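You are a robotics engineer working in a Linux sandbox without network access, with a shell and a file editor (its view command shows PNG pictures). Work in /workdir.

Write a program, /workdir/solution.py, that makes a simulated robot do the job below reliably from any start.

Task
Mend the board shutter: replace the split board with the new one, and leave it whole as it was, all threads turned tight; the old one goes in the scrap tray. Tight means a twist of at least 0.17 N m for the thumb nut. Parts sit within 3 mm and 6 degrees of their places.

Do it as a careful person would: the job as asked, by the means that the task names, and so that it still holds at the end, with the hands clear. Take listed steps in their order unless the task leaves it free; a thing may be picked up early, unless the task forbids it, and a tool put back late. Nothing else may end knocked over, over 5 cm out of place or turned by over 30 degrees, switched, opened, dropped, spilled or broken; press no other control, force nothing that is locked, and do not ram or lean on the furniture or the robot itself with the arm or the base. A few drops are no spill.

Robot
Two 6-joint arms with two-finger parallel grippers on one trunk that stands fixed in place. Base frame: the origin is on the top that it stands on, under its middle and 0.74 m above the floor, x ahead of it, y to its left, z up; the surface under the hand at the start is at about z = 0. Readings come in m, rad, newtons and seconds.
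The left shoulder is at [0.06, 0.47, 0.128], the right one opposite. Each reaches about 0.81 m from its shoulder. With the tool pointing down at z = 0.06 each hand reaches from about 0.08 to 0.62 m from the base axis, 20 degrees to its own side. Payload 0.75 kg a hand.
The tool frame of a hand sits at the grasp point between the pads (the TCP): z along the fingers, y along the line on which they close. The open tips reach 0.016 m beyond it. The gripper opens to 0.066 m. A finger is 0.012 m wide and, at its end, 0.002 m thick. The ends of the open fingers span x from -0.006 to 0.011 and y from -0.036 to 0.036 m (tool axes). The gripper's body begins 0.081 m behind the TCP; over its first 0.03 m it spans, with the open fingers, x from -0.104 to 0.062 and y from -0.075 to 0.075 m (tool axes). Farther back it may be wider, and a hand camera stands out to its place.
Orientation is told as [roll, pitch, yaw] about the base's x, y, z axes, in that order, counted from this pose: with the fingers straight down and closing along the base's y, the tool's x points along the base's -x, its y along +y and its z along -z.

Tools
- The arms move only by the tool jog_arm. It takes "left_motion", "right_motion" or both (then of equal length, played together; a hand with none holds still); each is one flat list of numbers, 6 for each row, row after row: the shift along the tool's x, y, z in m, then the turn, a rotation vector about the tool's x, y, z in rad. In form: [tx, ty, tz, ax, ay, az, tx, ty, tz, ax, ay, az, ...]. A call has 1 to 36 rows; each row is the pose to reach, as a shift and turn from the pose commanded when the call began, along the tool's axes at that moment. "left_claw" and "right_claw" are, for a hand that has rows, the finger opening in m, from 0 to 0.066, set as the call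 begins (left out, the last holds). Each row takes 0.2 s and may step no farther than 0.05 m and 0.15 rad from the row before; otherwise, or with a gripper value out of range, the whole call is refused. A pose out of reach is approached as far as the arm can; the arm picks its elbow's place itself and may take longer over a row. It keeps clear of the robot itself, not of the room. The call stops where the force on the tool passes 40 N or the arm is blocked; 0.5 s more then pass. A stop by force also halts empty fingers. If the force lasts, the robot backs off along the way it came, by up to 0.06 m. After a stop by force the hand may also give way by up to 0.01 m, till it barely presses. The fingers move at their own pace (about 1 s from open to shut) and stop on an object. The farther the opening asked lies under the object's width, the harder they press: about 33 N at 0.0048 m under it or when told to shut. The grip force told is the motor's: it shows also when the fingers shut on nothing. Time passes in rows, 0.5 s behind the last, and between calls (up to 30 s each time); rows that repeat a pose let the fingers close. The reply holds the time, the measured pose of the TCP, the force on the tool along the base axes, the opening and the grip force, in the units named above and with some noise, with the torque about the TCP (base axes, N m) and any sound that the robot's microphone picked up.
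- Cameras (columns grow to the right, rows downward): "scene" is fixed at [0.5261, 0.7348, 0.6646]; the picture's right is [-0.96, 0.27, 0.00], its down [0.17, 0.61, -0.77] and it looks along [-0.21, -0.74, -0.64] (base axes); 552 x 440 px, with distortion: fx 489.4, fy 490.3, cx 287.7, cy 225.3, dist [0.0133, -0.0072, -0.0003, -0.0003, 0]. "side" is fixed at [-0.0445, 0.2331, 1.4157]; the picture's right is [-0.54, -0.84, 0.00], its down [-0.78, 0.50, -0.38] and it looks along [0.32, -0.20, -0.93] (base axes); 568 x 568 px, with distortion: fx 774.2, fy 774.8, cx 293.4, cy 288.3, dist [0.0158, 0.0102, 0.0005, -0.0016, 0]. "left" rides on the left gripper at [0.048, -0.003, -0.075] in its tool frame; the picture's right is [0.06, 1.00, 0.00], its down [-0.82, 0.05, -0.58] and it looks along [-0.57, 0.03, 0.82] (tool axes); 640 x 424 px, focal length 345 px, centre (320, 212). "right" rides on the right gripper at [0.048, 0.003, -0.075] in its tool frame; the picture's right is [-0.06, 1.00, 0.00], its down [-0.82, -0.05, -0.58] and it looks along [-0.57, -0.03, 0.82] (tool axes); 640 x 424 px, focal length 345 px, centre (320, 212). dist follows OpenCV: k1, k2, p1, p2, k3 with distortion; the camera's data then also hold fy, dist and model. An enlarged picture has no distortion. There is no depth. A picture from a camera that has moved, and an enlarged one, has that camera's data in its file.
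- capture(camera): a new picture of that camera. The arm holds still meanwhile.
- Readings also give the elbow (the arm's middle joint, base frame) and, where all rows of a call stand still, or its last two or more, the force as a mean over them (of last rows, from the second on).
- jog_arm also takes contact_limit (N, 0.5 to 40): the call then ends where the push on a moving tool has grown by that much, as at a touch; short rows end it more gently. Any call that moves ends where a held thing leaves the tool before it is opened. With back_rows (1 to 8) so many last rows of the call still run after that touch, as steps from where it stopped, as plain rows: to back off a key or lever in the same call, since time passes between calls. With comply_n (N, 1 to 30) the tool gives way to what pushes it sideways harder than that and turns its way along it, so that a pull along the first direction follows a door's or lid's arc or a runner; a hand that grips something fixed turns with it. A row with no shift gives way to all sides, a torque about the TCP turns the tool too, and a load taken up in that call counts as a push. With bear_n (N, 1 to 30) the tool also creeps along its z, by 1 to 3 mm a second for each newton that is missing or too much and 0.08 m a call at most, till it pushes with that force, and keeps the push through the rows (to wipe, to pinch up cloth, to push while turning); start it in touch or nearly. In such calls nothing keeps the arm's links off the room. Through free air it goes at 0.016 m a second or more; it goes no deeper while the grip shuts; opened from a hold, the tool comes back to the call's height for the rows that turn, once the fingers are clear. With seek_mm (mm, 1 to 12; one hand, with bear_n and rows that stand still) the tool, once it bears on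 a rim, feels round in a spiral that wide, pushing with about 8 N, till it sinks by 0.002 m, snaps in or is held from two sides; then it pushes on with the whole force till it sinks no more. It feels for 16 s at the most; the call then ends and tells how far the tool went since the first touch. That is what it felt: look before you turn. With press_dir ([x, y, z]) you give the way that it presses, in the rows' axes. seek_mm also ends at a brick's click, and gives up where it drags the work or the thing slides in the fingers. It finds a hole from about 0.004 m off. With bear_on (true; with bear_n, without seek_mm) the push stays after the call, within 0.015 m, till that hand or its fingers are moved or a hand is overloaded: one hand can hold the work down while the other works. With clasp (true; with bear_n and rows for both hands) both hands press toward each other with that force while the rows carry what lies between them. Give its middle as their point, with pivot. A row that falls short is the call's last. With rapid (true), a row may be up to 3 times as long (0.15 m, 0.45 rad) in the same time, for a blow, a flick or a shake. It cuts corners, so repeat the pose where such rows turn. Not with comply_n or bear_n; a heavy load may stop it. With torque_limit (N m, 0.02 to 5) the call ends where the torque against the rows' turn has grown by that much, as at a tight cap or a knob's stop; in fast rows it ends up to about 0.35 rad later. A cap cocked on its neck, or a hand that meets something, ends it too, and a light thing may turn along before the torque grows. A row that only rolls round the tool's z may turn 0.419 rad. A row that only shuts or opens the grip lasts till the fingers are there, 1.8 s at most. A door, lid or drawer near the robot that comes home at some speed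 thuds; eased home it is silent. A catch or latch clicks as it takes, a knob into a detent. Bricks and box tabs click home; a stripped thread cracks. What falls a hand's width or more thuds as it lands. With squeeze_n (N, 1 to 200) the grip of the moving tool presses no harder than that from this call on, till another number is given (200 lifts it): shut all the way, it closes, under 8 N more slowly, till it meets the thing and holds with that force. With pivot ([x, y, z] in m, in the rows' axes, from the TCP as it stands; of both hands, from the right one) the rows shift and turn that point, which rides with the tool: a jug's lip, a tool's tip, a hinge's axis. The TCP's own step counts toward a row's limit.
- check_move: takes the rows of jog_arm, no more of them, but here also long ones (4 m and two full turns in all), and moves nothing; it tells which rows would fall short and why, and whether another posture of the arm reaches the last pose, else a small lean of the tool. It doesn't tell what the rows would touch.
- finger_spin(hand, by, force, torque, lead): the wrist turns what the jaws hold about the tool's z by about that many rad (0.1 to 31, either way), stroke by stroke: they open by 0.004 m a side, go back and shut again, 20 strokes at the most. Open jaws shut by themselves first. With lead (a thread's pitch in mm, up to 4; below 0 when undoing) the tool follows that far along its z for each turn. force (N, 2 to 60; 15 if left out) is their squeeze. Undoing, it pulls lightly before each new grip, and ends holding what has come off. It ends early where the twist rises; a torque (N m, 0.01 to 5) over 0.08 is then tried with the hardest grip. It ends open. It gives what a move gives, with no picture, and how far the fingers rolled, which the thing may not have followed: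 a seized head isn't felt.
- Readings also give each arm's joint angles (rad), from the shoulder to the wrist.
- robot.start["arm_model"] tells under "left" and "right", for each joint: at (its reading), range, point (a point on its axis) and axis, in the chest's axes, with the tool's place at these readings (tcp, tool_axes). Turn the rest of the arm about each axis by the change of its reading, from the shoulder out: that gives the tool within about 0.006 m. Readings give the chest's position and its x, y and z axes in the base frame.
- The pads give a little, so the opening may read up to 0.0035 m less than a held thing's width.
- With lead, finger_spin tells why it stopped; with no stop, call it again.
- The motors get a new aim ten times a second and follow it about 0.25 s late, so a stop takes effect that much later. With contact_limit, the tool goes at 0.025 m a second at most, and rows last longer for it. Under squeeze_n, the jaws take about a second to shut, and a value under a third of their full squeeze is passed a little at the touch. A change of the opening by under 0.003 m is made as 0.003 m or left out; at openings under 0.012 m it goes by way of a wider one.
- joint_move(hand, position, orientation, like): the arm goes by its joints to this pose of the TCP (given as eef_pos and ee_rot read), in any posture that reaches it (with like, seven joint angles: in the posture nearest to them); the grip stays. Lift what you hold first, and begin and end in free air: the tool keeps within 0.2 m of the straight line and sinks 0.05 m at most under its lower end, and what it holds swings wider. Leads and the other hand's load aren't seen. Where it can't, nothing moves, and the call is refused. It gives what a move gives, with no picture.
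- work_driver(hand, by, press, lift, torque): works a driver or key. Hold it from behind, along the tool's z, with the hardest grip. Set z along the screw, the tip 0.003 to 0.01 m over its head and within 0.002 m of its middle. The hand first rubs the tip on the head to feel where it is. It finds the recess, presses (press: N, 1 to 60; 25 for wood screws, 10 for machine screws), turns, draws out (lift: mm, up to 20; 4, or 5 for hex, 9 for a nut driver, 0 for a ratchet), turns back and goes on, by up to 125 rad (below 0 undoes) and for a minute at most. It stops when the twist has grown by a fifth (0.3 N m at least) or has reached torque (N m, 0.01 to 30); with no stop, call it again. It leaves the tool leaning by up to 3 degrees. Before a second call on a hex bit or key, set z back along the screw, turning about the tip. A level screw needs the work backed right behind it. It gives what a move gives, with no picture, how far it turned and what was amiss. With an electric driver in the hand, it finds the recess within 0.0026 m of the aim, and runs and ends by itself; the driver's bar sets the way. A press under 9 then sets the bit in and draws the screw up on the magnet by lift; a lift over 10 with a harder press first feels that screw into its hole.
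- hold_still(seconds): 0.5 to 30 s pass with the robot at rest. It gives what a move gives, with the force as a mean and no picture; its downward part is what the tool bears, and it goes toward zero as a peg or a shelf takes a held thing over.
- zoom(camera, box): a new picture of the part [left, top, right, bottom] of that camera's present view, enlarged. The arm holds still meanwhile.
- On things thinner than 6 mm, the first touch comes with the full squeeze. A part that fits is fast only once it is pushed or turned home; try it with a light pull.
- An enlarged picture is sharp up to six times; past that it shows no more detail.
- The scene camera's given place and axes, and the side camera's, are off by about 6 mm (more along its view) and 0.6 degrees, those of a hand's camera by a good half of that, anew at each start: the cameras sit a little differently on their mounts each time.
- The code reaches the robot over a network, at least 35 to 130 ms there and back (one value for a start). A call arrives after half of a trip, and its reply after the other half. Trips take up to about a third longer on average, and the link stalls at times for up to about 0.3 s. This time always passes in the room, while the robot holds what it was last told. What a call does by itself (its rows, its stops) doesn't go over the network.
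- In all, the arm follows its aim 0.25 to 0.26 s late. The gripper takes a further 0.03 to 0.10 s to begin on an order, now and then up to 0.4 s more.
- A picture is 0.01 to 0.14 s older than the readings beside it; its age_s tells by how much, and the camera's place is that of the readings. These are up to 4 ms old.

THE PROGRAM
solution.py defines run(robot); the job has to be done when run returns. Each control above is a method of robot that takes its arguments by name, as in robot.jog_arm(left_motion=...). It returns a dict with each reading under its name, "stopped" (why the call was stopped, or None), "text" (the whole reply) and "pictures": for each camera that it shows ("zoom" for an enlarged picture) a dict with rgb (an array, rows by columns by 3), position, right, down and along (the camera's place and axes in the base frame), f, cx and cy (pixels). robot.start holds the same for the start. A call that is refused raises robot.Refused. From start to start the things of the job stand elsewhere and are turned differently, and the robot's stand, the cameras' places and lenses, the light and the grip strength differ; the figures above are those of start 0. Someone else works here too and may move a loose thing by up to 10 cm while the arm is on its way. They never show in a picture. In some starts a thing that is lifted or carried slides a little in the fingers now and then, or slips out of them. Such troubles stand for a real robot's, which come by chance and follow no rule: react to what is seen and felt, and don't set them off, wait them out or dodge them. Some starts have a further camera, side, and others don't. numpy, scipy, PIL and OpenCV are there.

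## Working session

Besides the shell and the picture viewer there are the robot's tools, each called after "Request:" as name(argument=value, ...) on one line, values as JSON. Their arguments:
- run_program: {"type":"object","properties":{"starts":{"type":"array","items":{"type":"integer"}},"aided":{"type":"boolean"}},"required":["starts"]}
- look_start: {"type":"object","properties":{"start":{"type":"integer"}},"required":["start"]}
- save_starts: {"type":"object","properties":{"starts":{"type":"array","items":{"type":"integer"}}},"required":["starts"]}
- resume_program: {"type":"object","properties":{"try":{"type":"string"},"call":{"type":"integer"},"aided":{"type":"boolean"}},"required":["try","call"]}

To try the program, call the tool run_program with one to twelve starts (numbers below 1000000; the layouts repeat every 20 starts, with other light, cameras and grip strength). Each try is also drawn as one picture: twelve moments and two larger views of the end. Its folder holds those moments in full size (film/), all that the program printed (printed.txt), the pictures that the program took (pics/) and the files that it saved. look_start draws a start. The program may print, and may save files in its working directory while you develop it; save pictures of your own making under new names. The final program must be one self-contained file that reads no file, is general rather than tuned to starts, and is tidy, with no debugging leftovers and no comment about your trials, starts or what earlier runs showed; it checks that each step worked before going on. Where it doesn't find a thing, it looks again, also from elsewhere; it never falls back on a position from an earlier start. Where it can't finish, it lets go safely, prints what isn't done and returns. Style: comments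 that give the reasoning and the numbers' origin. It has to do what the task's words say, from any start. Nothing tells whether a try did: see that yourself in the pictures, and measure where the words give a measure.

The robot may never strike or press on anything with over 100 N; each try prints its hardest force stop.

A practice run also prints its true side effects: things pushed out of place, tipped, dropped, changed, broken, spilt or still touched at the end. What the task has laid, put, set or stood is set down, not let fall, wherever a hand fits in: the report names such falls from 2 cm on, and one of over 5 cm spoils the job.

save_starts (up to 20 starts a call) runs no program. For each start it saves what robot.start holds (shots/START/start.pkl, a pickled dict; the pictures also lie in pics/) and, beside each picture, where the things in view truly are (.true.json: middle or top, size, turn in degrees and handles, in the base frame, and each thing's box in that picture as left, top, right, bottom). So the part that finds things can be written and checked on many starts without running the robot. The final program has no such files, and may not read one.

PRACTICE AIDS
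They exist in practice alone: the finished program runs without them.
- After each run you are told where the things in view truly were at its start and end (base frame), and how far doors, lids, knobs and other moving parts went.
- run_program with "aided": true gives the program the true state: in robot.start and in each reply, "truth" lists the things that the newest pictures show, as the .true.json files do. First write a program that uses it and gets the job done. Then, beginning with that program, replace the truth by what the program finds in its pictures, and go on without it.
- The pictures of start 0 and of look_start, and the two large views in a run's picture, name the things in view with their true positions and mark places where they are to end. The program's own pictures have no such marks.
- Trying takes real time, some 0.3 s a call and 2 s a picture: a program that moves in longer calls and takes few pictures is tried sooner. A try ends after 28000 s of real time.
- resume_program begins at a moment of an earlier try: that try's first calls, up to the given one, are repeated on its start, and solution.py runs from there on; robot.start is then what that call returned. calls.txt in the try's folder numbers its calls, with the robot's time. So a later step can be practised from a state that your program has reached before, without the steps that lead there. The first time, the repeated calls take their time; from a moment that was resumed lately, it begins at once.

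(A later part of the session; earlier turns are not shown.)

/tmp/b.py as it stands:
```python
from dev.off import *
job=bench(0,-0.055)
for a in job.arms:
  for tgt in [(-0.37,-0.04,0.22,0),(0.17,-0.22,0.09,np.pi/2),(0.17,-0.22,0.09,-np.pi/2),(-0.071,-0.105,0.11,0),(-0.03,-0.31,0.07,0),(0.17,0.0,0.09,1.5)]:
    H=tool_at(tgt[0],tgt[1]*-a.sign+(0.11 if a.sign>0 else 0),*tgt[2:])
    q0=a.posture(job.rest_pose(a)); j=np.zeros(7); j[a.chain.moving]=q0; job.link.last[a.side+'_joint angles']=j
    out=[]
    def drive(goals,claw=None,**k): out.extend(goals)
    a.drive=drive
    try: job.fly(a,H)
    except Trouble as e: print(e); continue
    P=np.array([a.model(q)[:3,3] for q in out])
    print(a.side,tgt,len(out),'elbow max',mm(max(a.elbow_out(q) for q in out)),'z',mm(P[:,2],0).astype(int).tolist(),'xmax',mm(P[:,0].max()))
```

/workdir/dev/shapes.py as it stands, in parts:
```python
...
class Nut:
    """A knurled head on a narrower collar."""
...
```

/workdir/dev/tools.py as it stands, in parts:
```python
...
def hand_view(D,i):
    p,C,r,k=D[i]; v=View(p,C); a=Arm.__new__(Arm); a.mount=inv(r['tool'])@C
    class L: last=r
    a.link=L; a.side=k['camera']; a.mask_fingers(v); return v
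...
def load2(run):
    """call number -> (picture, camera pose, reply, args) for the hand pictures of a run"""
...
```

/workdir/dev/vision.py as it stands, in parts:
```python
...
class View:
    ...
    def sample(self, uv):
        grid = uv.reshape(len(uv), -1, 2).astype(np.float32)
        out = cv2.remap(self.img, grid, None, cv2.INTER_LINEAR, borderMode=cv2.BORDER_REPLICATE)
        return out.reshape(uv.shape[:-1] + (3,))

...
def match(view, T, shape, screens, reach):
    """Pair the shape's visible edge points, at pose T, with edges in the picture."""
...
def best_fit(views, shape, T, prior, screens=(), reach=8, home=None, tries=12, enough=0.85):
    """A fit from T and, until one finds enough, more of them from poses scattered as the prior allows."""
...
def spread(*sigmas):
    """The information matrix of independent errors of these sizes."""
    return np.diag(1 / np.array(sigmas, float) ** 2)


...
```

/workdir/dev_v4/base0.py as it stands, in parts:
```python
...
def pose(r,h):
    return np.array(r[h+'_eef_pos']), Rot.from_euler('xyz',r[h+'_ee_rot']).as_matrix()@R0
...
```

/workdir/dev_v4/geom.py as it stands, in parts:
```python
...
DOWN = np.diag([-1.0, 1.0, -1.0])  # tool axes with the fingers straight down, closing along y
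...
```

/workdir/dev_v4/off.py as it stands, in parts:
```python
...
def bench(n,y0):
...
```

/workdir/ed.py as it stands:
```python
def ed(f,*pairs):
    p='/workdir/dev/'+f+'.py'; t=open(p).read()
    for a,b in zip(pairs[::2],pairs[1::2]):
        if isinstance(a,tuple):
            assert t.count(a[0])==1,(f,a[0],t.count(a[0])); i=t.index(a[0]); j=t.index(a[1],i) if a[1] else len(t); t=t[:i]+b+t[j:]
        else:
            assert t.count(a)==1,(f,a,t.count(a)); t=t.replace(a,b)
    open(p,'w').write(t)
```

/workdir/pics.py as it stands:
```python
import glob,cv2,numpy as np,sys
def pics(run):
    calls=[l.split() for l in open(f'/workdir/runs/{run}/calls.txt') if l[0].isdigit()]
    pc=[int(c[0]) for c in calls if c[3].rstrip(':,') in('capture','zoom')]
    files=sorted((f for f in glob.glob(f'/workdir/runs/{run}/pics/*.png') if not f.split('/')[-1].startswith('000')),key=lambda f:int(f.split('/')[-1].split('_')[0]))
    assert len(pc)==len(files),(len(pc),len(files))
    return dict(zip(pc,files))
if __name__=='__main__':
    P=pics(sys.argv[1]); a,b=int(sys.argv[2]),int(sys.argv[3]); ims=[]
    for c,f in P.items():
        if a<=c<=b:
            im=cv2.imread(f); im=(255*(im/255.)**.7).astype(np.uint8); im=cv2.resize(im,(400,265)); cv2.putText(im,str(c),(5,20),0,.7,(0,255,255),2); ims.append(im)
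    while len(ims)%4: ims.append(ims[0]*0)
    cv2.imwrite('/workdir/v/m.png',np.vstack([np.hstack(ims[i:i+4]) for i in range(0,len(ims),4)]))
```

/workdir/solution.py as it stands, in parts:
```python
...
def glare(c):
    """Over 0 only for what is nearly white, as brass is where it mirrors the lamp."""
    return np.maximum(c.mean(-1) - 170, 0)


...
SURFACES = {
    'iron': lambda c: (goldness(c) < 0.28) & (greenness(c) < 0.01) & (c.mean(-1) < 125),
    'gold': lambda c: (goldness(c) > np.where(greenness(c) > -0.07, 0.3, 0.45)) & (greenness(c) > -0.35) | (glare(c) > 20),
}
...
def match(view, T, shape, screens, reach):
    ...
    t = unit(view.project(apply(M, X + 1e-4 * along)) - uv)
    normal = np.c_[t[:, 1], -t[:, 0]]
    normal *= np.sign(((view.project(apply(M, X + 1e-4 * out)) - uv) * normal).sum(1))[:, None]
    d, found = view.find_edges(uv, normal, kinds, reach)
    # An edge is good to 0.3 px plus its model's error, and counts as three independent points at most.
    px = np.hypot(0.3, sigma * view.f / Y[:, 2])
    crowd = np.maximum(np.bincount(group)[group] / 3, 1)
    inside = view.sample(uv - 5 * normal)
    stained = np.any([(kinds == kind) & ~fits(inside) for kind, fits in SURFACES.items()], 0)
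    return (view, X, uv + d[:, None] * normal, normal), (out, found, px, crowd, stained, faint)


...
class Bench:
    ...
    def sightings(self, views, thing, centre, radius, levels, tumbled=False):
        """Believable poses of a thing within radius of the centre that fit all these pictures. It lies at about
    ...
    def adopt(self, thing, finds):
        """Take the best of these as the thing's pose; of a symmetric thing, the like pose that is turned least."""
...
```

```bash
cd /workdir; cat > /tmp/a.py <<'E'
from nut2 import *
import glob
for run in ['026_start23','025_start35','025_start37','025_start40','025_start42','025_start44','024_start130','024_start102','024_start141','028_start47','028_start50','028_start52','028_start55']:
    fs=sorted(glob.glob(f'runs/{run}/pics/*_[lr]*.png'))[:14]
    m=np.concatenate([cv2.imread(f).mean(-1).ravel() for f in fs])
    print(run,np.percentile(m,[50,90,97,99,99.7,99.95]).round())
D,log=load2('032_start52')
T=pose((-.0727,-.0615,.060),DOWN); pr=spread(0.005, 0.005, 0.003, 0.02, 0.02, 0.03)
for c in (55,64,73):
    v=hand_view(D,c); F=best_fit([v],Nut(),T,pr,(),15)
    (_,X,uv,n),facts=match(v,F.T,Nut(),(),2.5)
    for d in (5,2): print(c,d,np.sort(v.sample(uv-d*n)[:-12].mean(-1)).round()[::3])
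E
python3 - < /tmp/a.py
```

```text
026_start23 [107. 181. 233. 243. 246. 249.]
025_start35 [ 85. 151. 196. 217. 224. 231.]
025_start37 [ 84. 150. 193. 219. 231. 246.]
025_start40 [ 80. 148. 194. 212. 221. 228.]
025_start42 [ 80. 141. 187. 205. 216. 225.]
025_start44 [ 85. 150. 195. 214. 223. 232.]
024_start130 [ 90. 154. 199. 219. 233. 251.]
024_start102 [ 87. 151. 192. 227. 236. 242.]
024_start141 [ 87. 160. 191. 209. 219. 231.]
028_start47 [ 90. 162. 207. 245. 254. 255.]
028_start50 [ 95. 163. 217. 234. 242. 248.]
028_start52 [ 83. 148. 194. 226. 233. 242.]
028_start55 [ 88. 153. 200. 220. 228. 233.]
55 5 [235. 250. 254. 254. 255. 255. 255. 255. 255. 255. 255. 255. 255. 255.]
55 2 [ 75.  86. 252. 253. 253. 253. 253. 253. 254. 254. 254. 254. 254. 255.]
64 5 [207. 238. 252. 254. 254. 255. 255. 255. 255. 255. 255. 255. 255. 255.]
64 2 [ 64.  75.  84. 252. 253. 253. 253. 253. 253. 254. 254. 254. 254. 255.]
73 5 [106. 108. 120. 126. 128. 138. 152. 166. 177. 192. 207. 215. 219. 223.]
73 2 [ 68.  81. 105. 115. 123. 127. 130. 138. 153. 168. 186. 211. 220. 226.]
```

```bash
cd /workdir; cp /tmp/a.py /tmp/b.py; cat > /tmp/a.py <<'E'
from ed import ed
ed('vision',' | (glare(c) > 20),',',',
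'''    stained = np.any([(kinds == kind) & ~fits(inside) for kind, fits in SURFACES.items()], 0)
''','''    stained = np.any([(kinds == kind) & ~fits(inside) for kind, fits in SURFACES.items()], 0)
    stained &= (kinds != 'gold') | (glare(inside) < 20)
''')
from nut2 import *
import dev.eyes; dev.eyes.mm=mm
for run in ['026_start23','032_start52','031_start52']:
    D,log=load2(run); print('=====',run)
    job=bench(0,-0.055); job.link.note=lambda **k: None
    calls=sorted(D)
    for c in calls:
        sc=D[c][2].get('scan')
        if not sc or 'nut' not in sc[0] or sc[1]!=3: continue
        for t in [job.frame,job.old,job.new,job.tray,job.dish,job.rests]+job.straps+job.nuts: t.T=D[c][2]['things'].get(t.name,t.T)
        nut=[n for n in job.nuts if n.name==sc[0]][0]
        cs=calls[calls.index(c)-sc[1]+1:calls.index(c)+1]
        print(cs,mm(sc[2],0),end='')
        V=[hand_view(D,k) for k in cs]
        f=job.sightings(V,nut,*sc[2:])
        if f:
            print('    ---> FOUND',[(round(float(x.share),2),x.count,int(x.stained)) for x in f]); job.adopt(nut,f)
E
time python3 - < /tmp/a.py | cut -c1-150; ./mk final;  awk 'length>120{print FILENAME":"FNR": "length}' solution.py
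```

```text
===== 026_start23
[4, 6, 8] [-71. -60.]  scan near right nut [('0.86', 49, 18, 67.0, -105.0, 48.0, 22), ('0.86', 36, 17, 83.0, -105.0, 56.0, 92), ('0.90', 28, 5, 80.0, 
[13, 15, 17] [  65. -102.]  scan near right nut [('0.48', 31, 14, 162.0, 54.0, 51.0, 133), ('0.99', 6, 2, 82.0, -103.0, 56.0, 83), ('0.65', 13, 4, 123
[19, 21, 23] [ 150. -110.]  scan near right nut [('0.60', 32, 14, 107.0, 20.0, 62.0, 85), ('0.50', 35, 13, 206.0, 41.0, 27.0, 84), ('0.44', 39, 15, 10
[25, 27, 29] [ -60. -110.]  scan near right nut [('0.76', 52, 25, 79.0, -105.0, 50.0, 37), ('0.90', 28, 8, 74.0, -101.0, 50.0, 38), ('0.88', 22, 6, 65
[32, 34, 36] [150. 110.]  scan near right nut [('0.53', 50, 21, 64.0, 106.0, 53.0, 37), ('0.39', 40, 19, 113.0, 52.0, 44.0, 94), ('0.46', 26, 12, 120.
[39, 41, 43] [ 150. -320.]  scan near right nut [('0.49', 24, 11, 144.0, -157.0, 55.0, 53), ('0.49', 24, 11, 144.0, -158.0, 55.0, 53), ('0.33', 32, 15
[46, 48, 50] [-60. 110.]  scan near right nut [('0.62', 79, 39, 58.0, 104.0, 62.0, 87), ('0.56', 71, 31, 71.0, 104.0, 59.0, 40), ('0.56', 62, 22, 61.0
[53, 55, 57] [ -60. -320.]  scan near right nut [('0.22', 33, 15, 12.0, -174.0, 49.0, 134), ('0.22', 24, 8, -11.0, -173.0, 41.0, 132), ('0.20', 18, 7,
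[59, 61, 63] [-270. -110.]  scan near right nut [('0.61', 75, 32, -327.0, -13.0, 15.0, 99), ('0.60', 79, 32, -328.0, -14.0, 17.0, 98), ('0.60', 71, 29
===== 032_start52
[23, 25, 27] [-71. -60.]  scan near right nut [('0.96', 153, 65, -73.0, -79.0, 55.0, 90), ('0.95', 152, 65, -73.0, -79.0, 55.0, 90), ('0.95', 152, 66,
    ---> FOUND [(0.95, 152, 8), (0.94, 151, 7), (0.95, 152, 8), (0.96, 153, 7), (0.95, 140, 5)]
[48, 50, 52] [-67. -60.]  scan near right nut [('0.98', 153, 71, -72.0, -62.0, 60.0, 177), ('0.98', 153, 71, -72.0, -62.0, 60.0, 177), ('0.98', 153, 7
    ---> FOUND [(0.98, 153, 0), (0.97, 152, 0), (0.98, 153, 0), (0.98, 153, 0), (0.98, 153, 0)]
[57, 59, 61] [-72. -61.]  scan near right nut [('0.96', 150, 70, -72.0, -61.0, 59.0, 178), ('0.96', 150, 70, -72.0, -61.0, 59.0, 178), ('0.96', 150, 7
    ---> FOUND [(0.96, 149, 0), (0.96, 150, 0), (0.96, 150, 0), (0.96, 150, 0), (0.96, 149, 0)]
[66, 68, 70] [-72. -61.]  scan near right nut [('0.96', 149, 70, -72.0, -62.0, 60.0, 177), ('0.96', 149, 70, -72.0, -62.0, 60.0, 177), ('0.96', 149, 7
    ---> FOUND [(0.96, 149, 0), (0.95, 148, 0), (0.96, 149, 0), (0.95, 148, 0), (0.96, 149, 0)]
[92, 94, 96] [-78. -60.]  scan near right nut [('0.88', 91, 43, -168.0, -51.0, -3.0, 3), ('0.88', 91, 43, -168.0, -51.0, -3.0, 3), ('0.87', 90, 42, -1
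    ---> FOUND [(0.87, 90, 1), (0.88, 91, 1), (0.86, 89, 0), (0.88, 91, 1), (0.87, 90, 2)]
===== 031_start52
[23, 25, 27] [-71. -60.]  scan near right nut [('0.91', 145, 62, -73.0, -78.0, 56.0, 90), ('0.90', 144, 62, -73.0, -78.0, 56.0, 90), ('0.90', 144, 62,
    ---> FOUND [(0.9, 144, 7), (0.89, 143, 7), (0.89, 143, 7), (0.9, 144, 7), (0.91, 145, 7)]
[51, 53, 55] [-67. -61.]  scan near right nut [('0.83', 129, 63, -65.0, -61.0, 45.0, 3), ('0.83', 129, 63, -65.0, -61.0, 45.0, 3), ('0.82', 128, 63, -
    ---> FOUND [(0.83, 129, 2), (0.83, 129, 2), (0.82, 128, 2), (0.81, 127, 3), (0.81, 127, 3)]
1681 lines final
real	2m3.545s
user	2m2.965s
sys	0m0.249s
```

```bash
cd /workdir; echo '{"until":99}' > dev/cfg.json; cp solution.py solution_v5.py; rm -rf dev_v5; cp -r dev dev_v5; python3 -c "import ast;ast.parse(open('solution.py').read())"; diff solution_v4.py solution.py | grep -c '^[<>]'
```

```text
60
```

Request:
run_program(starts=[59,60,61,62,63,64,65,66,67,68,69,70])

```text
start 59: the program ran to its end; ended at 1174 s after 528 calls; force stops 0; side effects: none; picture: runs/033_start59/film.png
truly, at the start (base frame, m): new board middle [0.471, -0.275, 0.031], turned -90.0 degrees; strap hinge middle [0.289, 0.05, 0.053], turned -90.0 degrees; strap hinge middle [0.289, -0.16, 0.053], turned -90.0 degrees; thumb nut middle [0.229, 0.05, 0.056], turned -90.0 degrees; thumb nut middle [0.371, 0.05, 0.056], turned -90.0 degrees; thumb nut middle [0.229, -0.16, 0.056], turned -90.0 degrees; thumb nut middle [0.371, -0.16, 0.056], turned -90.0 degrees; split board middle [0.3, -0.055, 0.037], turned -90.0 degrees; scrap top [0.47, 0.18, 0.016], turned -90.0 degrees; board shutter middle [0.3, -0.055, 0.036], turned -90.0 degrees; repair jig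 board middle [0.346, -0.055, 0.012], turned -90.0 degrees; scrap tray middle [0.47, 0.18, 0.027], turned -90.0 degrees; nut dish middle [0.3, -0.365, 0.019], turned -90.0 degrees; leaflet middle [0.626, -0.055, 0.133], turned -90.0 degrees
truly, at the end (base frame, m): new board middle [0.3, -0.054, 0.037], turned -90.0 degrees; strap hinge middle [0.289, 0.05, 0.053], turned -90.0 degrees; strap hinge middle [0.289, -0.158, 0.053], turned -90.0 degrees; thumb nut middle [0.229, 0.051, 0.056], turned -126.0 degrees; thumb nut middle [0.371, 0.051, 0.056], turned -126.0 degrees; thumb nut middle [0.229, -0.159, 0.056], turned -126.0 degrees; thumb nut middle [0.371, -0.159, 0.056], turned -129.0 degrees; split board middle [0.472, 0.176, 0.023], turned -90.0 degrees; scrap top [0.47, 0.18, 0.016], turned -90.0 degrees; nut dish middle [0.3, -0.365, 0.019], turned -90.0 degrees; roller sleeve middle [0.327, 0.682, 0.056], turned -90.0 degrees; paint caddy middle [0.311, 0.755, 0.036], turned -90.0 degrees; scrap tray middle [0.47, 0.18, 0.027], turned -90.0 degrees; board shutter middle [0.3, -0.054, 0.036], turned -90.0 degrees; repair jig board middle [0.346, -0.055, 0.012], turned -90.0 degrees
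The shutter is mended, and the split board lies in the scrap tray.

start 60: the program ran to its end; ended at 1377 s after 636 calls; force stops 0; side effects: none; picture: runs/033_start60/film.png
truly, at the start (base frame, m): new board middle [0.471, -0.275, 0.031], turned -90.0 degrees; strap hinge middle [0.289, 0.05, 0.053], turned -90.0 degrees; strap hinge middle [0.289, -0.16, 0.053], turned -90.0 degrees; thumb nut middle [0.229, 0.05, 0.056], turned -90.0 degrees; thumb nut middle [0.371, 0.05, 0.056], turned -90.0 degrees; thumb nut middle [0.229, -0.16, 0.056], turned -90.0 degrees; thumb nut middle [0.371, -0.16, 0.056], turned -90.0 degrees; split board middle [0.3, -0.055, 0.037], turned -90.0 degrees; scrap top [0.47, 0.18, 0.016], turned -90.0 degrees; board shutter middle [0.3, -0.055, 0.036], turned -90.0 degrees; repair jig board middle [0.346, -0.055, 0.012], turned -90.0 degrees; scrap tray middle [0.47, 0.18, 0.027], turned -90.0 degrees; nut dish middle [0.3, -0.365, 0.019], turned -90.0 degrees; leaflet middle [0.631, -0.045, 0.133], turned -90.0 degrees
truly, at the end (base frame, m): new board middle [0.3, -0.056, 0.037], turned -90.0 degrees; strap hinge middle [0.29, 0.05, 0.053], turned -91.0 degrees; strap hinge middle [0.288, -0.161, 0.053], turned -90.0 degrees; thumb nut middle [0.23, 0.05, 0.056], turned -127.0 degrees; thumb nut middle [0.372, 0.049, 0.056], turned -125.0 degrees; thumb nut middle [0.229, -0.16, 0.056], turned -128.0 degrees; thumb nut middle [0.371, -0.161, 0.056], turned -125.0 degrees; split board middle [0.472, 0.179, 0.023], turned -90.0 degrees; scrap top [0.47, 0.18, 0.016], turned -90.0 degrees; nut dish middle [0.301, -0.365, 0.019], turned -90.0 degrees; scrap tray middle [0.47, 0.18, 0.027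], turned -90.0 degrees; board shutter middle [0.301, -0.056, 0.036], turned -90.0 degrees; repair jig board middle [0.346, -0.055, 0.012], turned -90.0 degrees
The shutter is mended, and the split board lies in the scrap tray.

start 61: the program ran to its end; ended at 1223 s after 564 calls; force stops 0; side effects: none; picture: runs/033_start61/film.png
truly, at the start (base frame, m): new board middle [0.471, -0.275, 0.031], turned -90.0 degrees; strap hinge middle [0.289, 0.05, 0.053], turned -90.0 degrees; strap hinge middle [0.289, -0.16, 0.053], turned -90.0 degrees; thumb nut middle [0.229, 0.05, 0.056], turned -90.0 degrees; thumb nut middle [0.371, 0.05, 0.056], turned -90.0 degrees; thumb nut middle [0.229, -0.16, 0.056], turned -90.0 degrees; thumb nut middle [0.371, -0.16, 0.056], turned -90.0 degrees; split board middle [0.3, -0.055, 0.037], turned -90.0 degrees; scrap top [0.47, 0.18, 0.016], turned -90.0 degrees; board shutter middle [0.3, -0.055, 0.036], turned -90.0 degrees; repair jig board middle [0.346, -0.055, 0.012], turned -90.0 degrees; nut dish middle [0.3, -0.365, 0.019], turned -90.0 degrees; scrap tray middle [0.47, 0.18, 0.027], turned -90.0 degrees; leaflet middle [0.629, -0.092, 0.133], turned -91.0 degrees
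truly, at the end (base frame, m): new board middle [0.3, -0.055, 0.037], turned -90.0 degrees; strap hinge middle [0.288, 0.051, 0.053], turned -90.0 degrees; strap hinge middle [0.287, -0.159, 0.053], turned -90.0 degrees; thumb nut middle [0.229, 0.051, 0.056], turned -128.0 degrees; thumb nut middle [0.371, 0.05, 0.056], turned -128.0 degrees; thumb nut middle [0.228, -0.159, 0.056], turned -125.0 degrees; thumb nut middle [0.37, -0.16, 0.056], turned -125.0 degrees; split board middle [0.47, 0.18, 0.023], turned -89.0 degrees; scrap top [0.47, 0.18, 0.016], turned -90.0 degrees; nut dish middle [0.3, -0.365, 0.019], turned -90.0 degrees; roller sleeve middle [0.327, 0.682, 0.056], turned -90.0 degrees; paint caddy middle [0.311, 0.755, 0.036], turned -90.0 degrees; scrap tray middle [0.47, 0.18, 0.027], turned -90.0 degrees; board shutter middle [0.3, -0.055, 0.036], turned -90.0 degrees; repair jig board middle [0.346, -0.055, 0.012], turned -90.0 degrees
The shutter is mended, and the split board lies in the scrap tray.

start 62: the program ran to its end; ended at 1196 s after 546 calls; force stops 0; side effects: none; picture: runs/033_start62/film.png
truly, at the start (base frame, m): new board middle [0.471, -0.225, 0.031], turned -90.0 degrees; strap hinge middle [0.289, 0.1, 0.053], turned -90.0 degrees; strap hinge middle [0.289, -0.11, 0.053], turned -90.0 degrees; thumb nut middle [0.229, 0.1, 0.056], turned -90.0 degrees; thumb nut middle [0.371, 0.1, 0.056], turned -90.0 degrees; thumb nut middle [0.229, -0.11, 0.056], turned -90.0 degrees; thumb nut middle [0.371, -0.11, 0.056], turned -90.0 degrees; split board middle [0.3, -0.005, 0.037], turned -90.0 degrees; scrap top [0.47, 0.23, 0.016], turned -90.0 degrees; board shutter middle [0.3, -0.005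, 0.036], turned -90.0 degrees; repair jig board middle [0.346, -0.005, 0.012], turned -90.0 degrees; scrap tray middle [0.47, 0.23, 0.027], turned -90.0 degrees; nut dish middle [0.3, -0.315, 0.019], turned -90.0 degrees; leaflet middle [0.626, -0.005, 0.133], turned -90.0 degrees
truly, at the end (base frame, m): new board middle [0.299, -0.006, 0.037], turned -90.0 degrees; strap hinge middle [0.289, 0.098, 0.053], turned -90.0 degrees; strap hinge middle [0.288, -0.11, 0.053], turned -90.0 degrees; thumb nut middle [0.229, 0.1, 0.056], turned -127.0 degrees; thumb nut middle [0.371, 0.099, 0.056], turned -124.0 degrees; thumb nut middle [0.228, -0.11, 0.056], turned -128.0 degrees; thumb nut middle [0.37, -0.111, 0.056], turned -125.0 degrees; split board middle [0.469, 0.232, 0.023], turned -90.0 degrees; scrap top [0.47, 0.23, 0.016], turned -90.0 degrees; nut dish middle [0.3, -0.315, 0.019], turned -90.0 degrees; scrap tray middle [0.47, 0.23, 0.027], turned -90.0 degrees; paint caddy middle [0.311, 0.805, 0.036], turned -90.0 degrees
The shutter is mended, and the split board lies in the scrap tray.

start 63: the program ran to its end; ended at 1153 s after 513 calls; force stops 0; side effects: none; picture: runs/033_start63/film.png
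truly, at the start (base frame, m): new board middle [0.471, -0.275, 0.031], turned -90.0 degrees; strap hinge middle [0.289, 0.05, 0.053], turned -90.0 degrees; strap hinge middle [0.289, -0.16, 0.053], turned -90.0 degrees; thumb nut middle [0.229, 0.05, 0.056], turned -90.0 degrees; thumb nut middle [0.371, 0.05, 0.056], turned -90.0 degrees; thumb nut middle [0.229, -0.16, 0.056], turned -90.0 degrees; thumb nut middle [0.371, -0.16, 0.056], turned -90.0 degrees; split board middle [0.3, -0.055, 0.037], turned -90.0 degrees; scrap top [0.47, 0.18, 0.016], turned -90.0 degrees; board shutter middle [0.3, -0.055, 0.036], turned -90.0 degrees; scrap tray middle [0.47, 0.18, 0.027], turned -90.0 degrees; repair jig board middle [0.346, -0.055, 0.012], turned -90.0 degrees; nut dish middle [0.3, -0.365, 0.019], turned -90.0 degrees; leaflet middle [0.626, -0.055, 0.133], turned -90.0 degrees
truly, at the end (base frame, m): new board middle [0.3, -0.054, 0.037], turned -90.0 degrees; strap hinge middle [0.288, 0.049, 0.053], turned -90.0 degrees; strap hinge middle [0.287, -0.161, 0.053], turned -90.0 degrees; thumb nut middle [0.228, 0.05, 0.056], turned -127.0 degrees; thumb nut middle [0.37, 0.05, 0.056], turned -128.0 degrees; thumb nut middle [0.228, -0.16, 0.056], turned -127.0 degrees; thumb nut middle [0.37, -0.16, 0.056], turned -127.0 degrees; split board middle [0.472, 0.182, 0.023], turned -90.0 degrees; scrap top [0.47, 0.18, 0.016], turned -90.0 degrees; nut dish middle [0.3, -0.365, 0.019], turned -90.0 degrees; roller sleeve middle [0.327, 0.682, 0.056], turned -90.0 degrees; paint caddy middle [0.311, 0.755, 0.036], turned -90.0 degrees; scrap tray middle [0.47, 0.18, 0.027], turned -90.0 degrees; board shutter middle [0.299, -0.055, 0.036], turned -90.0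 degrees; repair jig board middle [0.346, -0.055, 0.012], turned -90.0 degrees
The shutter is mended, and the split board lies in the scrap tray.

start 64: the program ran to its end; ended at 1182 s after 536 calls; force stops 0; side effects: none; picture: runs/033_start64/film.png
truly, at the start (base frame, m): new board middle [0.471, -0.225, 0.031], turned -90.0 degrees; strap hinge middle [0.289, 0.1, 0.053], turned -90.0 degrees; strap hinge middle [0.289, -0.11, 0.053], turned -90.0 degrees; thumb nut middle [0.229, 0.1, 0.056], turned -90.0 degrees; thumb nut middle [0.371, 0.1, 0.056], turned -90.0 degrees; thumb nut middle [0.229, -0.11, 0.056], turned -90.0 degrees; thumb nut middle [0.371, -0.11, 0.056], turned -90.0 degrees; split board middle [0.3, -0.005, 0.037], turned -90.0 degrees; scrap top [0.47, 0.23, 0.016], turned -90.0 degrees; board shutter middle [0.3, -0.005, 0.036], turned -90.0 degrees; scrap tray middle [0.47, 0.23, 0.027], turned -90.0 degrees; repair jig board middle [0.346, -0.005, 0.012], turned -90.0 degrees; nut dish middle [0.3, -0.315, 0.019], turned -90.0 degrees; leaflet middle [0.626, -0.005, 0.133], turned -90.0 degrees
truly, at the end (base frame, m): new board middle [0.301, -0.005, 0.037], turned -90.0 degrees; strap hinge middle [0.29, 0.099, 0.053], turned -90.0 degrees; strap hinge middle [0.289, -0.109, 0.053], turned -90.0 degrees; thumb nut middle [0.23, 0.1, 0.056], turned -129.0 degrees; thumb nut middle [0.372, 0.1, 0.056], turned -126.0 degrees; thumb nut middle [0.229, -0.11, 0.056], turned -127.0 degrees; thumb nut middle [0.371, -0.11, 0.056], turned -126.0 degrees; split board middle [0.471, 0.231, 0.023], turned -90.0 degrees; scrap top [0.47, 0.23, 0.016], turned -90.0 degrees; nut dish middle [0.3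, -0.315, 0.019], turned -90.0 degrees; roller sleeve middle [0.327, 0.732, 0.056], turned -90.0 degrees; scrap tray middle [0.47, 0.23, 0.027], turned -90.0 degrees; board shutter middle [0.3, -0.005, 0.036], turned -90.0 degrees
The shutter is mended, and the split board lies in the scrap tray.

start 65: the program ran to its end; ended at 1156 s after 531 calls; force stops 0; side effects: none; picture: runs/033_start65/film.png
truly, at the start (base frame, m): new board middle [0.471, -0.275, 0.031], turned -90.0 degrees; strap hinge middle [0.289, 0.05, 0.053], turned -90.0 degrees; strap hinge middle [0.289, -0.16, 0.053], turned -90.0 degrees; thumb nut middle [0.229, 0.05, 0.056], turned -90.0 degrees; thumb nut middle [0.371, 0.05, 0.056], turned -90.0 degrees; thumb nut middle [0.229, -0.16, 0.056], turned -90.0 degrees; thumb nut middle [0.371, -0.16, 0.056], turned -90.0 degrees; split board middle [0.3, -0.055, 0.037], turned -90.0 degrees; scrap top [0.47, 0.18, 0.016], turned -90.0 degrees; board shutter middle [0.3, -0.055, 0.036], turned -90.0 degrees; repair jig board middle [0.346, -0.055, 0.012], turned -90.0 degrees; nut dish middle [0.3, -0.365, 0.019], turned -90.0 degrees; scrap tray middle [0.47, 0.18, 0.027], turned -90.0 degrees; leaflet middle [0.626, -0.055, 0.133], turned -90.0 degrees
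truly, at the end (base frame, m): new board middle [0.3, -0.055, 0.037], turned -90.0 degrees; strap hinge middle [0.288, 0.049, 0.053], turned -90.0 degrees; strap hinge middle [0.288, -0.161, 0.053], turned -90.0 degrees; thumb nut middle [0.228, 0.05, 0.056], turned -127.0 degrees; thumb nut middle [0.37, 0.05, 0.056], turned -125.0 degrees; thumb nut middle [0.228, -0.16, 0.056], turned -126.0 degrees; thumb nut middle [0.37, -0.16, 0.056], turned -128.0 degrees; split board middle [0.471, 0.18, 0.023], turned -90.0 degrees; scrap top [0.47, 0.18, 0.016], turned -90.0 degrees; nut dish middle [0.3, -0.365, 0.019], turned -90.0 degrees; roller sleeve middle [0.327, 0.682, 0.056], turned -90.0 degrees; paint caddy middle [0.311, 0.755, 0.036], turned -90.0 degrees; scrap tray middle [0.47, 0.18, 0.027], turned -90.0 degrees; board shutter middle [0.299, -0.055, 0.036], turned -90.0 degrees; repair jig board middle [0.346, -0.055, 0.012], turned -90.0 degrees
The shutter is mended, and the split board lies in the scrap tray.

start 66: the program ran to its end; ended at 1137 s after 504 calls; force stops 0; side effects: none; picture: runs/033_start66/film.png
truly, at the start (base frame, m): new board middle [0.471, -0.275, 0.031], turned -90.0 degrees; strap hinge middle [0.289, 0.05, 0.053], turned -90.0 degrees; strap hinge middle [0.289, -0.16, 0.053], turned -90.0 degrees; thumb nut middle [0.229, 0.05, 0.056], turned -90.0 degrees; thumb nut middle [0.371, 0.05, 0.056], turned -90.0 degrees; thumb nut middle [0.229, -0.16, 0.056], turned -90.0 degrees; thumb nut middle [0.371, -0.16, 0.056], turned -90.0 degrees; split board middle [0.3, -0.055, 0.037], turned -90.0 degrees; scrap top [0.47, 0.18, 0.016], turned -90.0 degrees; board shutter middle [0.3,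 -0.055, 0.036], turned -90.0 degrees; nut dish middle [0.3, -0.365, 0.019], turned -90.0 degrees; scrap tray middle [0.47, 0.18, 0.027], turned -90.0 degrees; repair jig board middle [0.346, -0.055, 0.012], turned -90.0 degrees; leaflet middle [0.626, -0.055, 0.133], turned -90.0 degrees
truly, at the end (base frame, m): new board middle [0.298, -0.055, 0.037], turned -90.0 degrees; strap hinge middle [0.287, 0.048, 0.053], turned -90.0 degrees; strap hinge middle [0.288, -0.16, 0.053], turned -90.0 degrees; thumb nut middle [0.228, 0.049, 0.056], turned -129.0 degrees; thumb nut middle [0.37, 0.049, 0.056], turned -130.0 degrees; thumb nut middle [0.228, -0.161, 0.056], turned -126.0 degrees; thumb nut middle [0.37, -0.161, 0.056], turned -127.0 degrees; split board middle [0.47, 0.181, 0.023], turned -90.0 degrees; scrap top [0.47, 0.18, 0.016], turned -90.0 degrees; nut dish middle [0.3, -0.365, 0.019], turned -90.0 degrees; roller sleeve middle [0.327, 0.682, 0.056], turned -90.0 degrees; paint caddy middle [0.311, 0.755, 0.036], turned -90.0 degrees; scrap tray middle [0.47, 0.18, 0.027], turned -90.0 degrees; board shutter middle [0.299, -0.056, 0.036], turned -90.0 degrees; repair jig board middle [0.346, -0.055, 0.012], turned -90.0 degrees
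The shutter is mended, and the split board lies in the scrap tray.

start 67: the program ran to its end; ended at 1204 s after 545 calls; force stops 0; side effects: none; picture: runs/033_start67/film.png
truly, at the start (base frame, m): new board middle [0.471, -0.275, 0.031], turned -90.0 degrees; strap hinge middle [0.289, 0.05, 0.053], turned -90.0 degrees; strap hinge middle [0.289, -0.16, 0.053], turned -90.0 degrees; thumb nut middle [0.229, 0.05, 0.056], turned -90.0 degrees; thumb nut middle [0.371, 0.05, 0.056], turned -90.0 degrees; thumb nut middle [0.229, -0.16, 0.056], turned -90.0 degrees; thumb nut middle [0.371, -0.16, 0.056], turned -90.0 degrees; split board middle [0.3, -0.055, 0.037], turned -90.0 degrees; scrap top [0.47, 0.18, 0.016], turned -90.0 degrees; board shutter middle [0.3, -0.055, 0.036], turned -90.0 degrees; repair jig board middle [0.346, -0.055, 0.012], turned -90.0 degrees; nut dish middle [0.3, -0.365, 0.019], turned -90.0 degrees; scrap tray middle [0.47, 0.18, 0.027], turned -90.0 degrees; leaflet middle [0.626, -0.055, 0.133], turned -90.0 degrees
truly, at the end (base frame, m): new board middle [0.301, -0.055, 0.037], turned -90.0 degrees; strap hinge middle [0.289, 0.049, 0.053], turned -90.0 degrees; strap hinge middle [0.289, -0.16, 0.053], turned -90.0 degrees; thumb nut middle [0.229, 0.049, 0.056], turned -130.0 degrees; thumb nut middle [0.371, 0.049, 0.056], turned -127.0 degrees; thumb nut middle [0.229, -0.161, 0.056], turned -129.0 degrees; thumb nut middle [0.371, -0.161, 0.056], turned -126.0 degrees; split board middle [0.469, 0.181, 0.023], turned -90.0 degrees; scrap top [0.47, 0.18, 0.016], turned -90.0 degrees; nut dish middle [0.3, -0.365, 0.019], turned -90.0 degrees; scrap tray middle [0.47, 0.18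, 0.027], turned -90.0 degrees; board shutter middle [0.3, -0.056, 0.036], turned -90.0 degrees; repair jig board middle [0.346, -0.055, 0.012], turned -90.0 degrees
The shutter is mended, and the split board lies in the scrap tray.

start 68: the program ran to its end; ended at 1159 s after 507 calls; force stops 0; side effects: none; picture: runs/033_start68/film.png
truly, at the start (base frame, m): new board middle [0.471, -0.275, 0.031], turned -90.0 degrees; strap hinge middle [0.289, 0.05, 0.053], turned -90.0 degrees; strap hinge middle [0.289, -0.16, 0.053], turned -90.0 degrees; thumb nut middle [0.229, 0.05, 0.056], turned -90.0 degrees; thumb nut middle [0.371, 0.05, 0.056], turned -90.0 degrees; thumb nut middle [0.229, -0.16, 0.056], turned -90.0 degrees; thumb nut middle [0.371, -0.16, 0.056], turned -90.0 degrees; split board middle [0.3, -0.055, 0.037], turned -90.0 degrees; scrap top [0.47, 0.18, 0.016], turned -90.0 degrees; board shutter middle [0.3, -0.055, 0.036], turned -90.0 degrees; nut dish middle [0.3, -0.365, 0.019], turned -90.0 degrees; scrap tray middle [0.47, 0.18, 0.027], turned -90.0 degrees; repair jig board middle [0.346, -0.055, 0.012], turned -90.0 degrees; leaflet middle [0.626, -0.055, 0.133], turned -90.0 degrees
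truly, at the end (base frame, m): new board middle [0.3, -0.056, 0.037], turned -90.0 degrees; strap hinge middle [0.288, 0.048, 0.053], turned -90.0 degrees; strap hinge middle [0.288, -0.161, 0.053], turned -90.0 degrees; thumb nut middle [0.229, 0.049, 0.056], turned -170.0 degrees; thumb nut middle [0.371, 0.049, 0.056], turned -129.0 degrees; thumb nut middle [0.228, -0.161, 0.056], turned -125.0 degrees; thumb nut middle [0.37, -0.161, 0.056], turned -128.0 degrees; split board middle [0.473, 0.18, 0.023], turned -90.0 degrees; scrap top [0.47, 0.18, 0.016], turned -90.0 degrees; nut dish middle [0.3, -0.365, 0.019], turned -90.0 degrees; scrap tray middle [0.47, 0.18, 0.027], turned -90.0 degrees; board shutter middle [0.299, -0.056, 0.036], turned -90.0 degrees; repair jig board middle [0.346, -0.055, 0.012], turned -90.0 degrees
The shutter is mended, and the split board lies in the scrap tray.

start 69: the program ran to its end; ended at 1138 s after 516 calls; force stops 0; side effects: none; picture: runs/033_start69/film.png
truly, at the start (base frame, m): new board middle [0.471, -0.275, 0.031], turned -90.0 degrees; strap hinge middle [0.289, 0.05, 0.053], turned -90.0 degrees; strap hinge middle [0.289, -0.16, 0.053], turned -90.0 degrees; thumb nut middle [0.229, 0.05, 0.056], turned -90.0 degrees; thumb nut middle [0.371, 0.05, 0.056], turned -90.0 degrees; thumb nut middle [0.229, -0.16, 0.056], turned -90.0 degrees; thumb nut middle [0.371, -0.16, 0.056], turned -90.0 degrees; split board middle [0.3, -0.055, 0.037], turned -90.0 degrees; scrap top [0.47, 0.18, 0.016], turned -90.0 degrees; board shutter middle [0.3, -0.055, 0.036], turned -90.0 degrees; repair jig board middle [0.346, -0.055, 0.012], turned -90.0 degrees; scrap tray middle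 [0.47, 0.18, 0.027], turned -90.0 degrees; nut dish middle [0.3, -0.365, 0.019], turned -90.0 degrees; leaflet middle [0.626, -0.055, 0.133], turned -90.0 degrees
truly, at the end (base frame, m): new board middle [0.3, -0.054, 0.037], turned -90.0 degrees; strap hinge middle [0.289, 0.05, 0.053], turned -90.0 degrees; strap hinge middle [0.287, -0.159, 0.053], turned -90.0 degrees; thumb nut middle [0.229, 0.05, 0.056], turned -127.0 degrees; thumb nut middle [0.371, 0.05, 0.056], turned -125.0 degrees; thumb nut middle [0.228, -0.16, 0.056], turned -128.0 degrees; thumb nut middle [0.37, -0.16, 0.056], turned -124.0 degrees; split board middle [0.472, 0.181, 0.023], turned -90.0 degrees; scrap top [0.47, 0.18, 0.016], turned -90.0 degrees; nut dish middle [0.3, -0.365, 0.019], turned -90.0 degrees; scrap tray middle [0.47, 0.18, 0.027], turned -90.0 degrees; board shutter middle [0.3, -0.055, 0.036], turned -90.0 degrees; repair jig board middle [0.346, -0.055, 0.012], turned -90.0 degrees
The shutter is mended, and the split board lies in the scrap tray.

start 70: the program ran to its end; ended at 1316 s after 574 calls; force stops 0; side effects: none; picture: runs/033_start70/film.png
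truly, at the start (base frame, m): new board middle [0.471, -0.275, 0.031], turned -90.0 degrees; strap hinge middle [0.289, 0.05, 0.053], turned -90.0 degrees; strap hinge middle [0.289, -0.16, 0.053], turned -90.0 degrees; thumb nut middle [0.229, 0.05, 0.056], turned -90.0 degrees; thumb nut middle [0.371, 0.05, 0.056], turned -90.0 degrees; thumb nut middle [0.229, -0.16, 0.056], turned -90.0 degrees; thumb nut middle [0.371, -0.16, 0.056], turned -90.0 degrees; split board middle [0.3, -0.055, 0.037], turned -90.0 degrees; scrap top [0.47, 0.18, 0.016], turned -90.0 degrees; board shutter middle [0.3, -0.055, 0.036], turned -90.0 degrees; nut dish middle [0.3, -0.365, 0.019], turned -90.0 degrees; repair jig board middle [0.346, -0.055, 0.012], turned -90.0 degrees; scrap tray middle [0.47, 0.18, 0.027], turned -90.0 degrees; leaflet middle [0.626, -0.055, 0.133], turned -90.0 degrees
truly, at the end (base frame, m): new board middle [0.3, -0.056, 0.037], turned -90.0 degrees; strap hinge middle [0.288, 0.048, 0.053], turned -90.0 degrees; strap hinge middle [0.289, -0.16, 0.053], turned -90.0 degrees; thumb nut middle [0.229, 0.049, 0.056], turned -128.0 degrees; thumb nut middle [0.371, 0.049, 0.056], turned -125.0 degrees; thumb nut middle [0.229, -0.161, 0.056], turned -125.0 degrees; thumb nut middle [0.371, -0.161, 0.056], turned -124.0 degrees; split board middle [0.472, 0.182, 0.023], turned -90.0 degrees; scrap top [0.47, 0.18, 0.016], turned -90.0 degrees; nut dish middle [0.3, -0.365, 0.019], turned -90.0 degrees; scrap tray middle [0.47, 0.18, 0.027], turned -90.0 degrees; board shutter middle [0.3, -0.056, 0.036], turned -90.0 degrees; repair jig board middle [0.346, -0.055, 0.012], turned -90.0 degrees
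The shutter is mended, and the split board lies in the scrap tray.
```

```bash
cd /workdir; for s in 59 60 61 62 63 64 65 66 67 68 69 70; do f=runs/033_start$s/calls.txt; echo "== $s zooms $(grep -c zoom $f) captures $(grep -c capture $f)"; grep -v "jog_arm$\|capture$\|zoom$" $f | cut -d' ' -f1,5- | cut -c1-110 | grep -v "torque grew" | head -8; echo "torque stops: $(grep -c 'torque grew' $f)"; done; head -3 runs/033_start60/calls.txt
```

```text
== 59 zooms 4 captures 76
torque stops: 0
== 60 zooms 7 captures 104
torque stops: 0
== 61 zooms 7 captures 86
torque stops: 0
== 62 zooms 7 captures 77
torque stops: 0
== 63 zooms 4 captures 75
torque stops: 0
== 64 zooms 4 captures 81
torque stops: 0
== 65 zooms 7 captures 81
torque stops: 0
== 66 zooms 4 captures 76
torque stops: 0
== 67 zooms 6 captures 78
torque stops: 0
== 68 zooms 5 captures 82
torque stops: 0
== 69 zooms 5 captures 75
torque stops: 0
== 70 zooms 6 captures 89
torque stops: 0
1 3.4 s jog_arm
2 6.2 s jog_arm
3 6.3 s capture
```

```bash
cd /workdir; python3 - <<'E'
import cv2,numpy as np
ims=[]
for s in range(59,71):
    im=cv2.imread(f'runs/033_start{s}/film.png'); h,w=im.shape[:2]
    c=cv2.resize(im[400:600,960:1280],(400,250)); cv2.putText(c,str(s),(5,240),0,.8,(0,255,255),2); ims.append(c)
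cv2.imwrite('v/m.png',np.vstack([np.hstack(ims[i:i+4]) for i in range(0,12,4)]))
E
ls runs/033_start60/film | head -20
```

```text
00_0s.png
01_34s.png
02_98s.png
03_158s.png
04_227s.png
05_314s.png
06_435s.png
07_619s.png
08_817s.png
09_1013s.png
10_1185s.png
11_1377s.png
```

View /workdir/v/m.png

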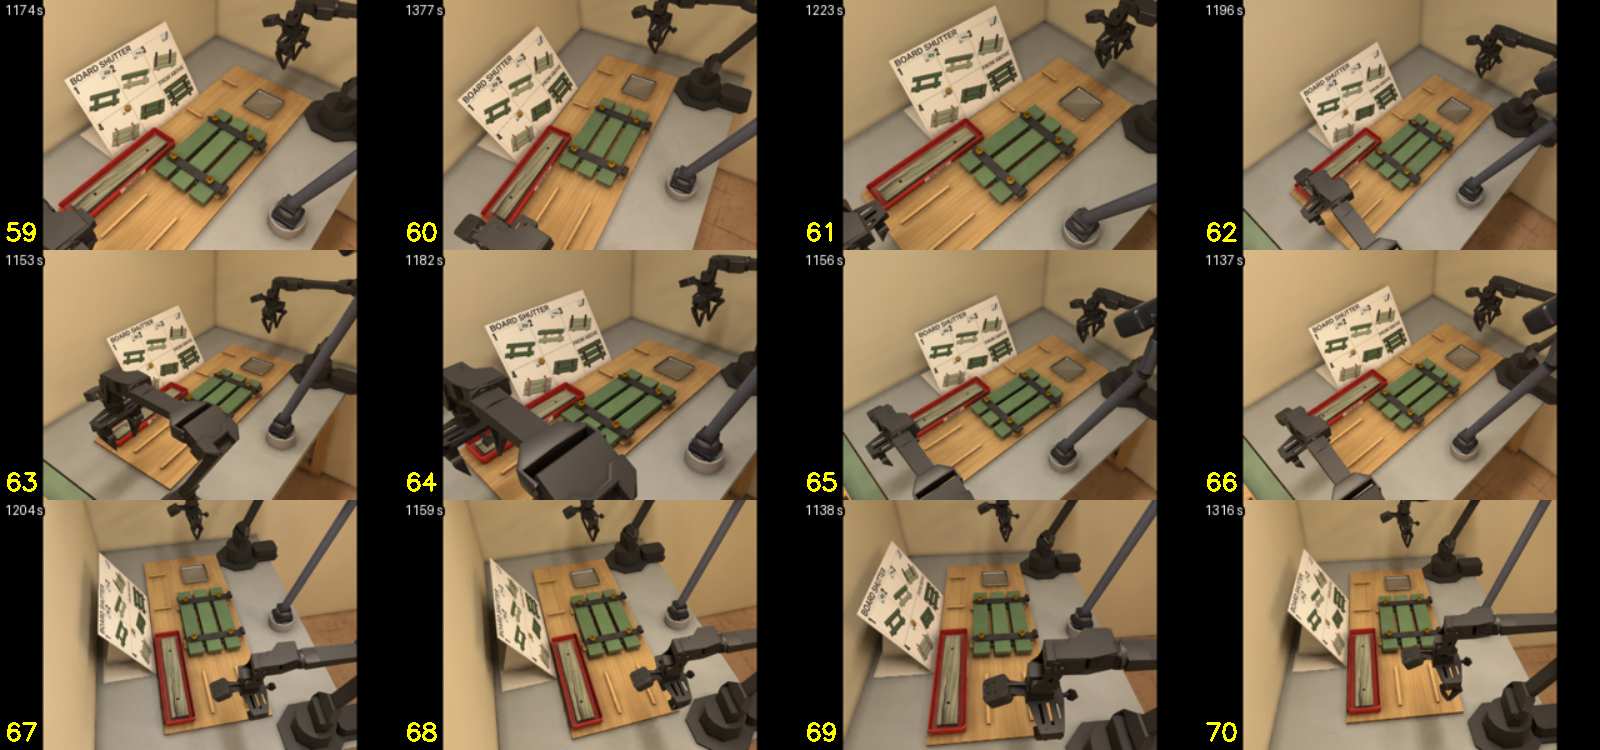

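```bash
cd /workdir; cat > thumbs.py <<'E'
from pics import *
P=pics(sys.argv[1]); ims=[]
for c,f in P.items():
    im=cv2.imread(f); im=(255*(im/255.)**.7).astype(np.uint8); im=cv2.resize(im[:int(im.shape[0]*.8)],(200,106),interpolation=cv2.INTER_AREA); cv2.putText(im,str(c),(2,102),0,.45,(0,255,255),1); ims.append(im)
while len(ims)%9: ims.append(ims[0]*0)
cv2.imwrite(sys.argv[2],np.vstack([np.hstack(ims[i:i+9]) for i in range(0,len(ims),9)]))
E
python3 thumbs.py 033_start60 v/t60.png; python3 thumbs.py 033_start70 v/t70.png; python3 thumbs.py 033_start61 v/t61.png; python3 thumbs.py 033_start68 v/t68.png
```

```text
(no output)
```

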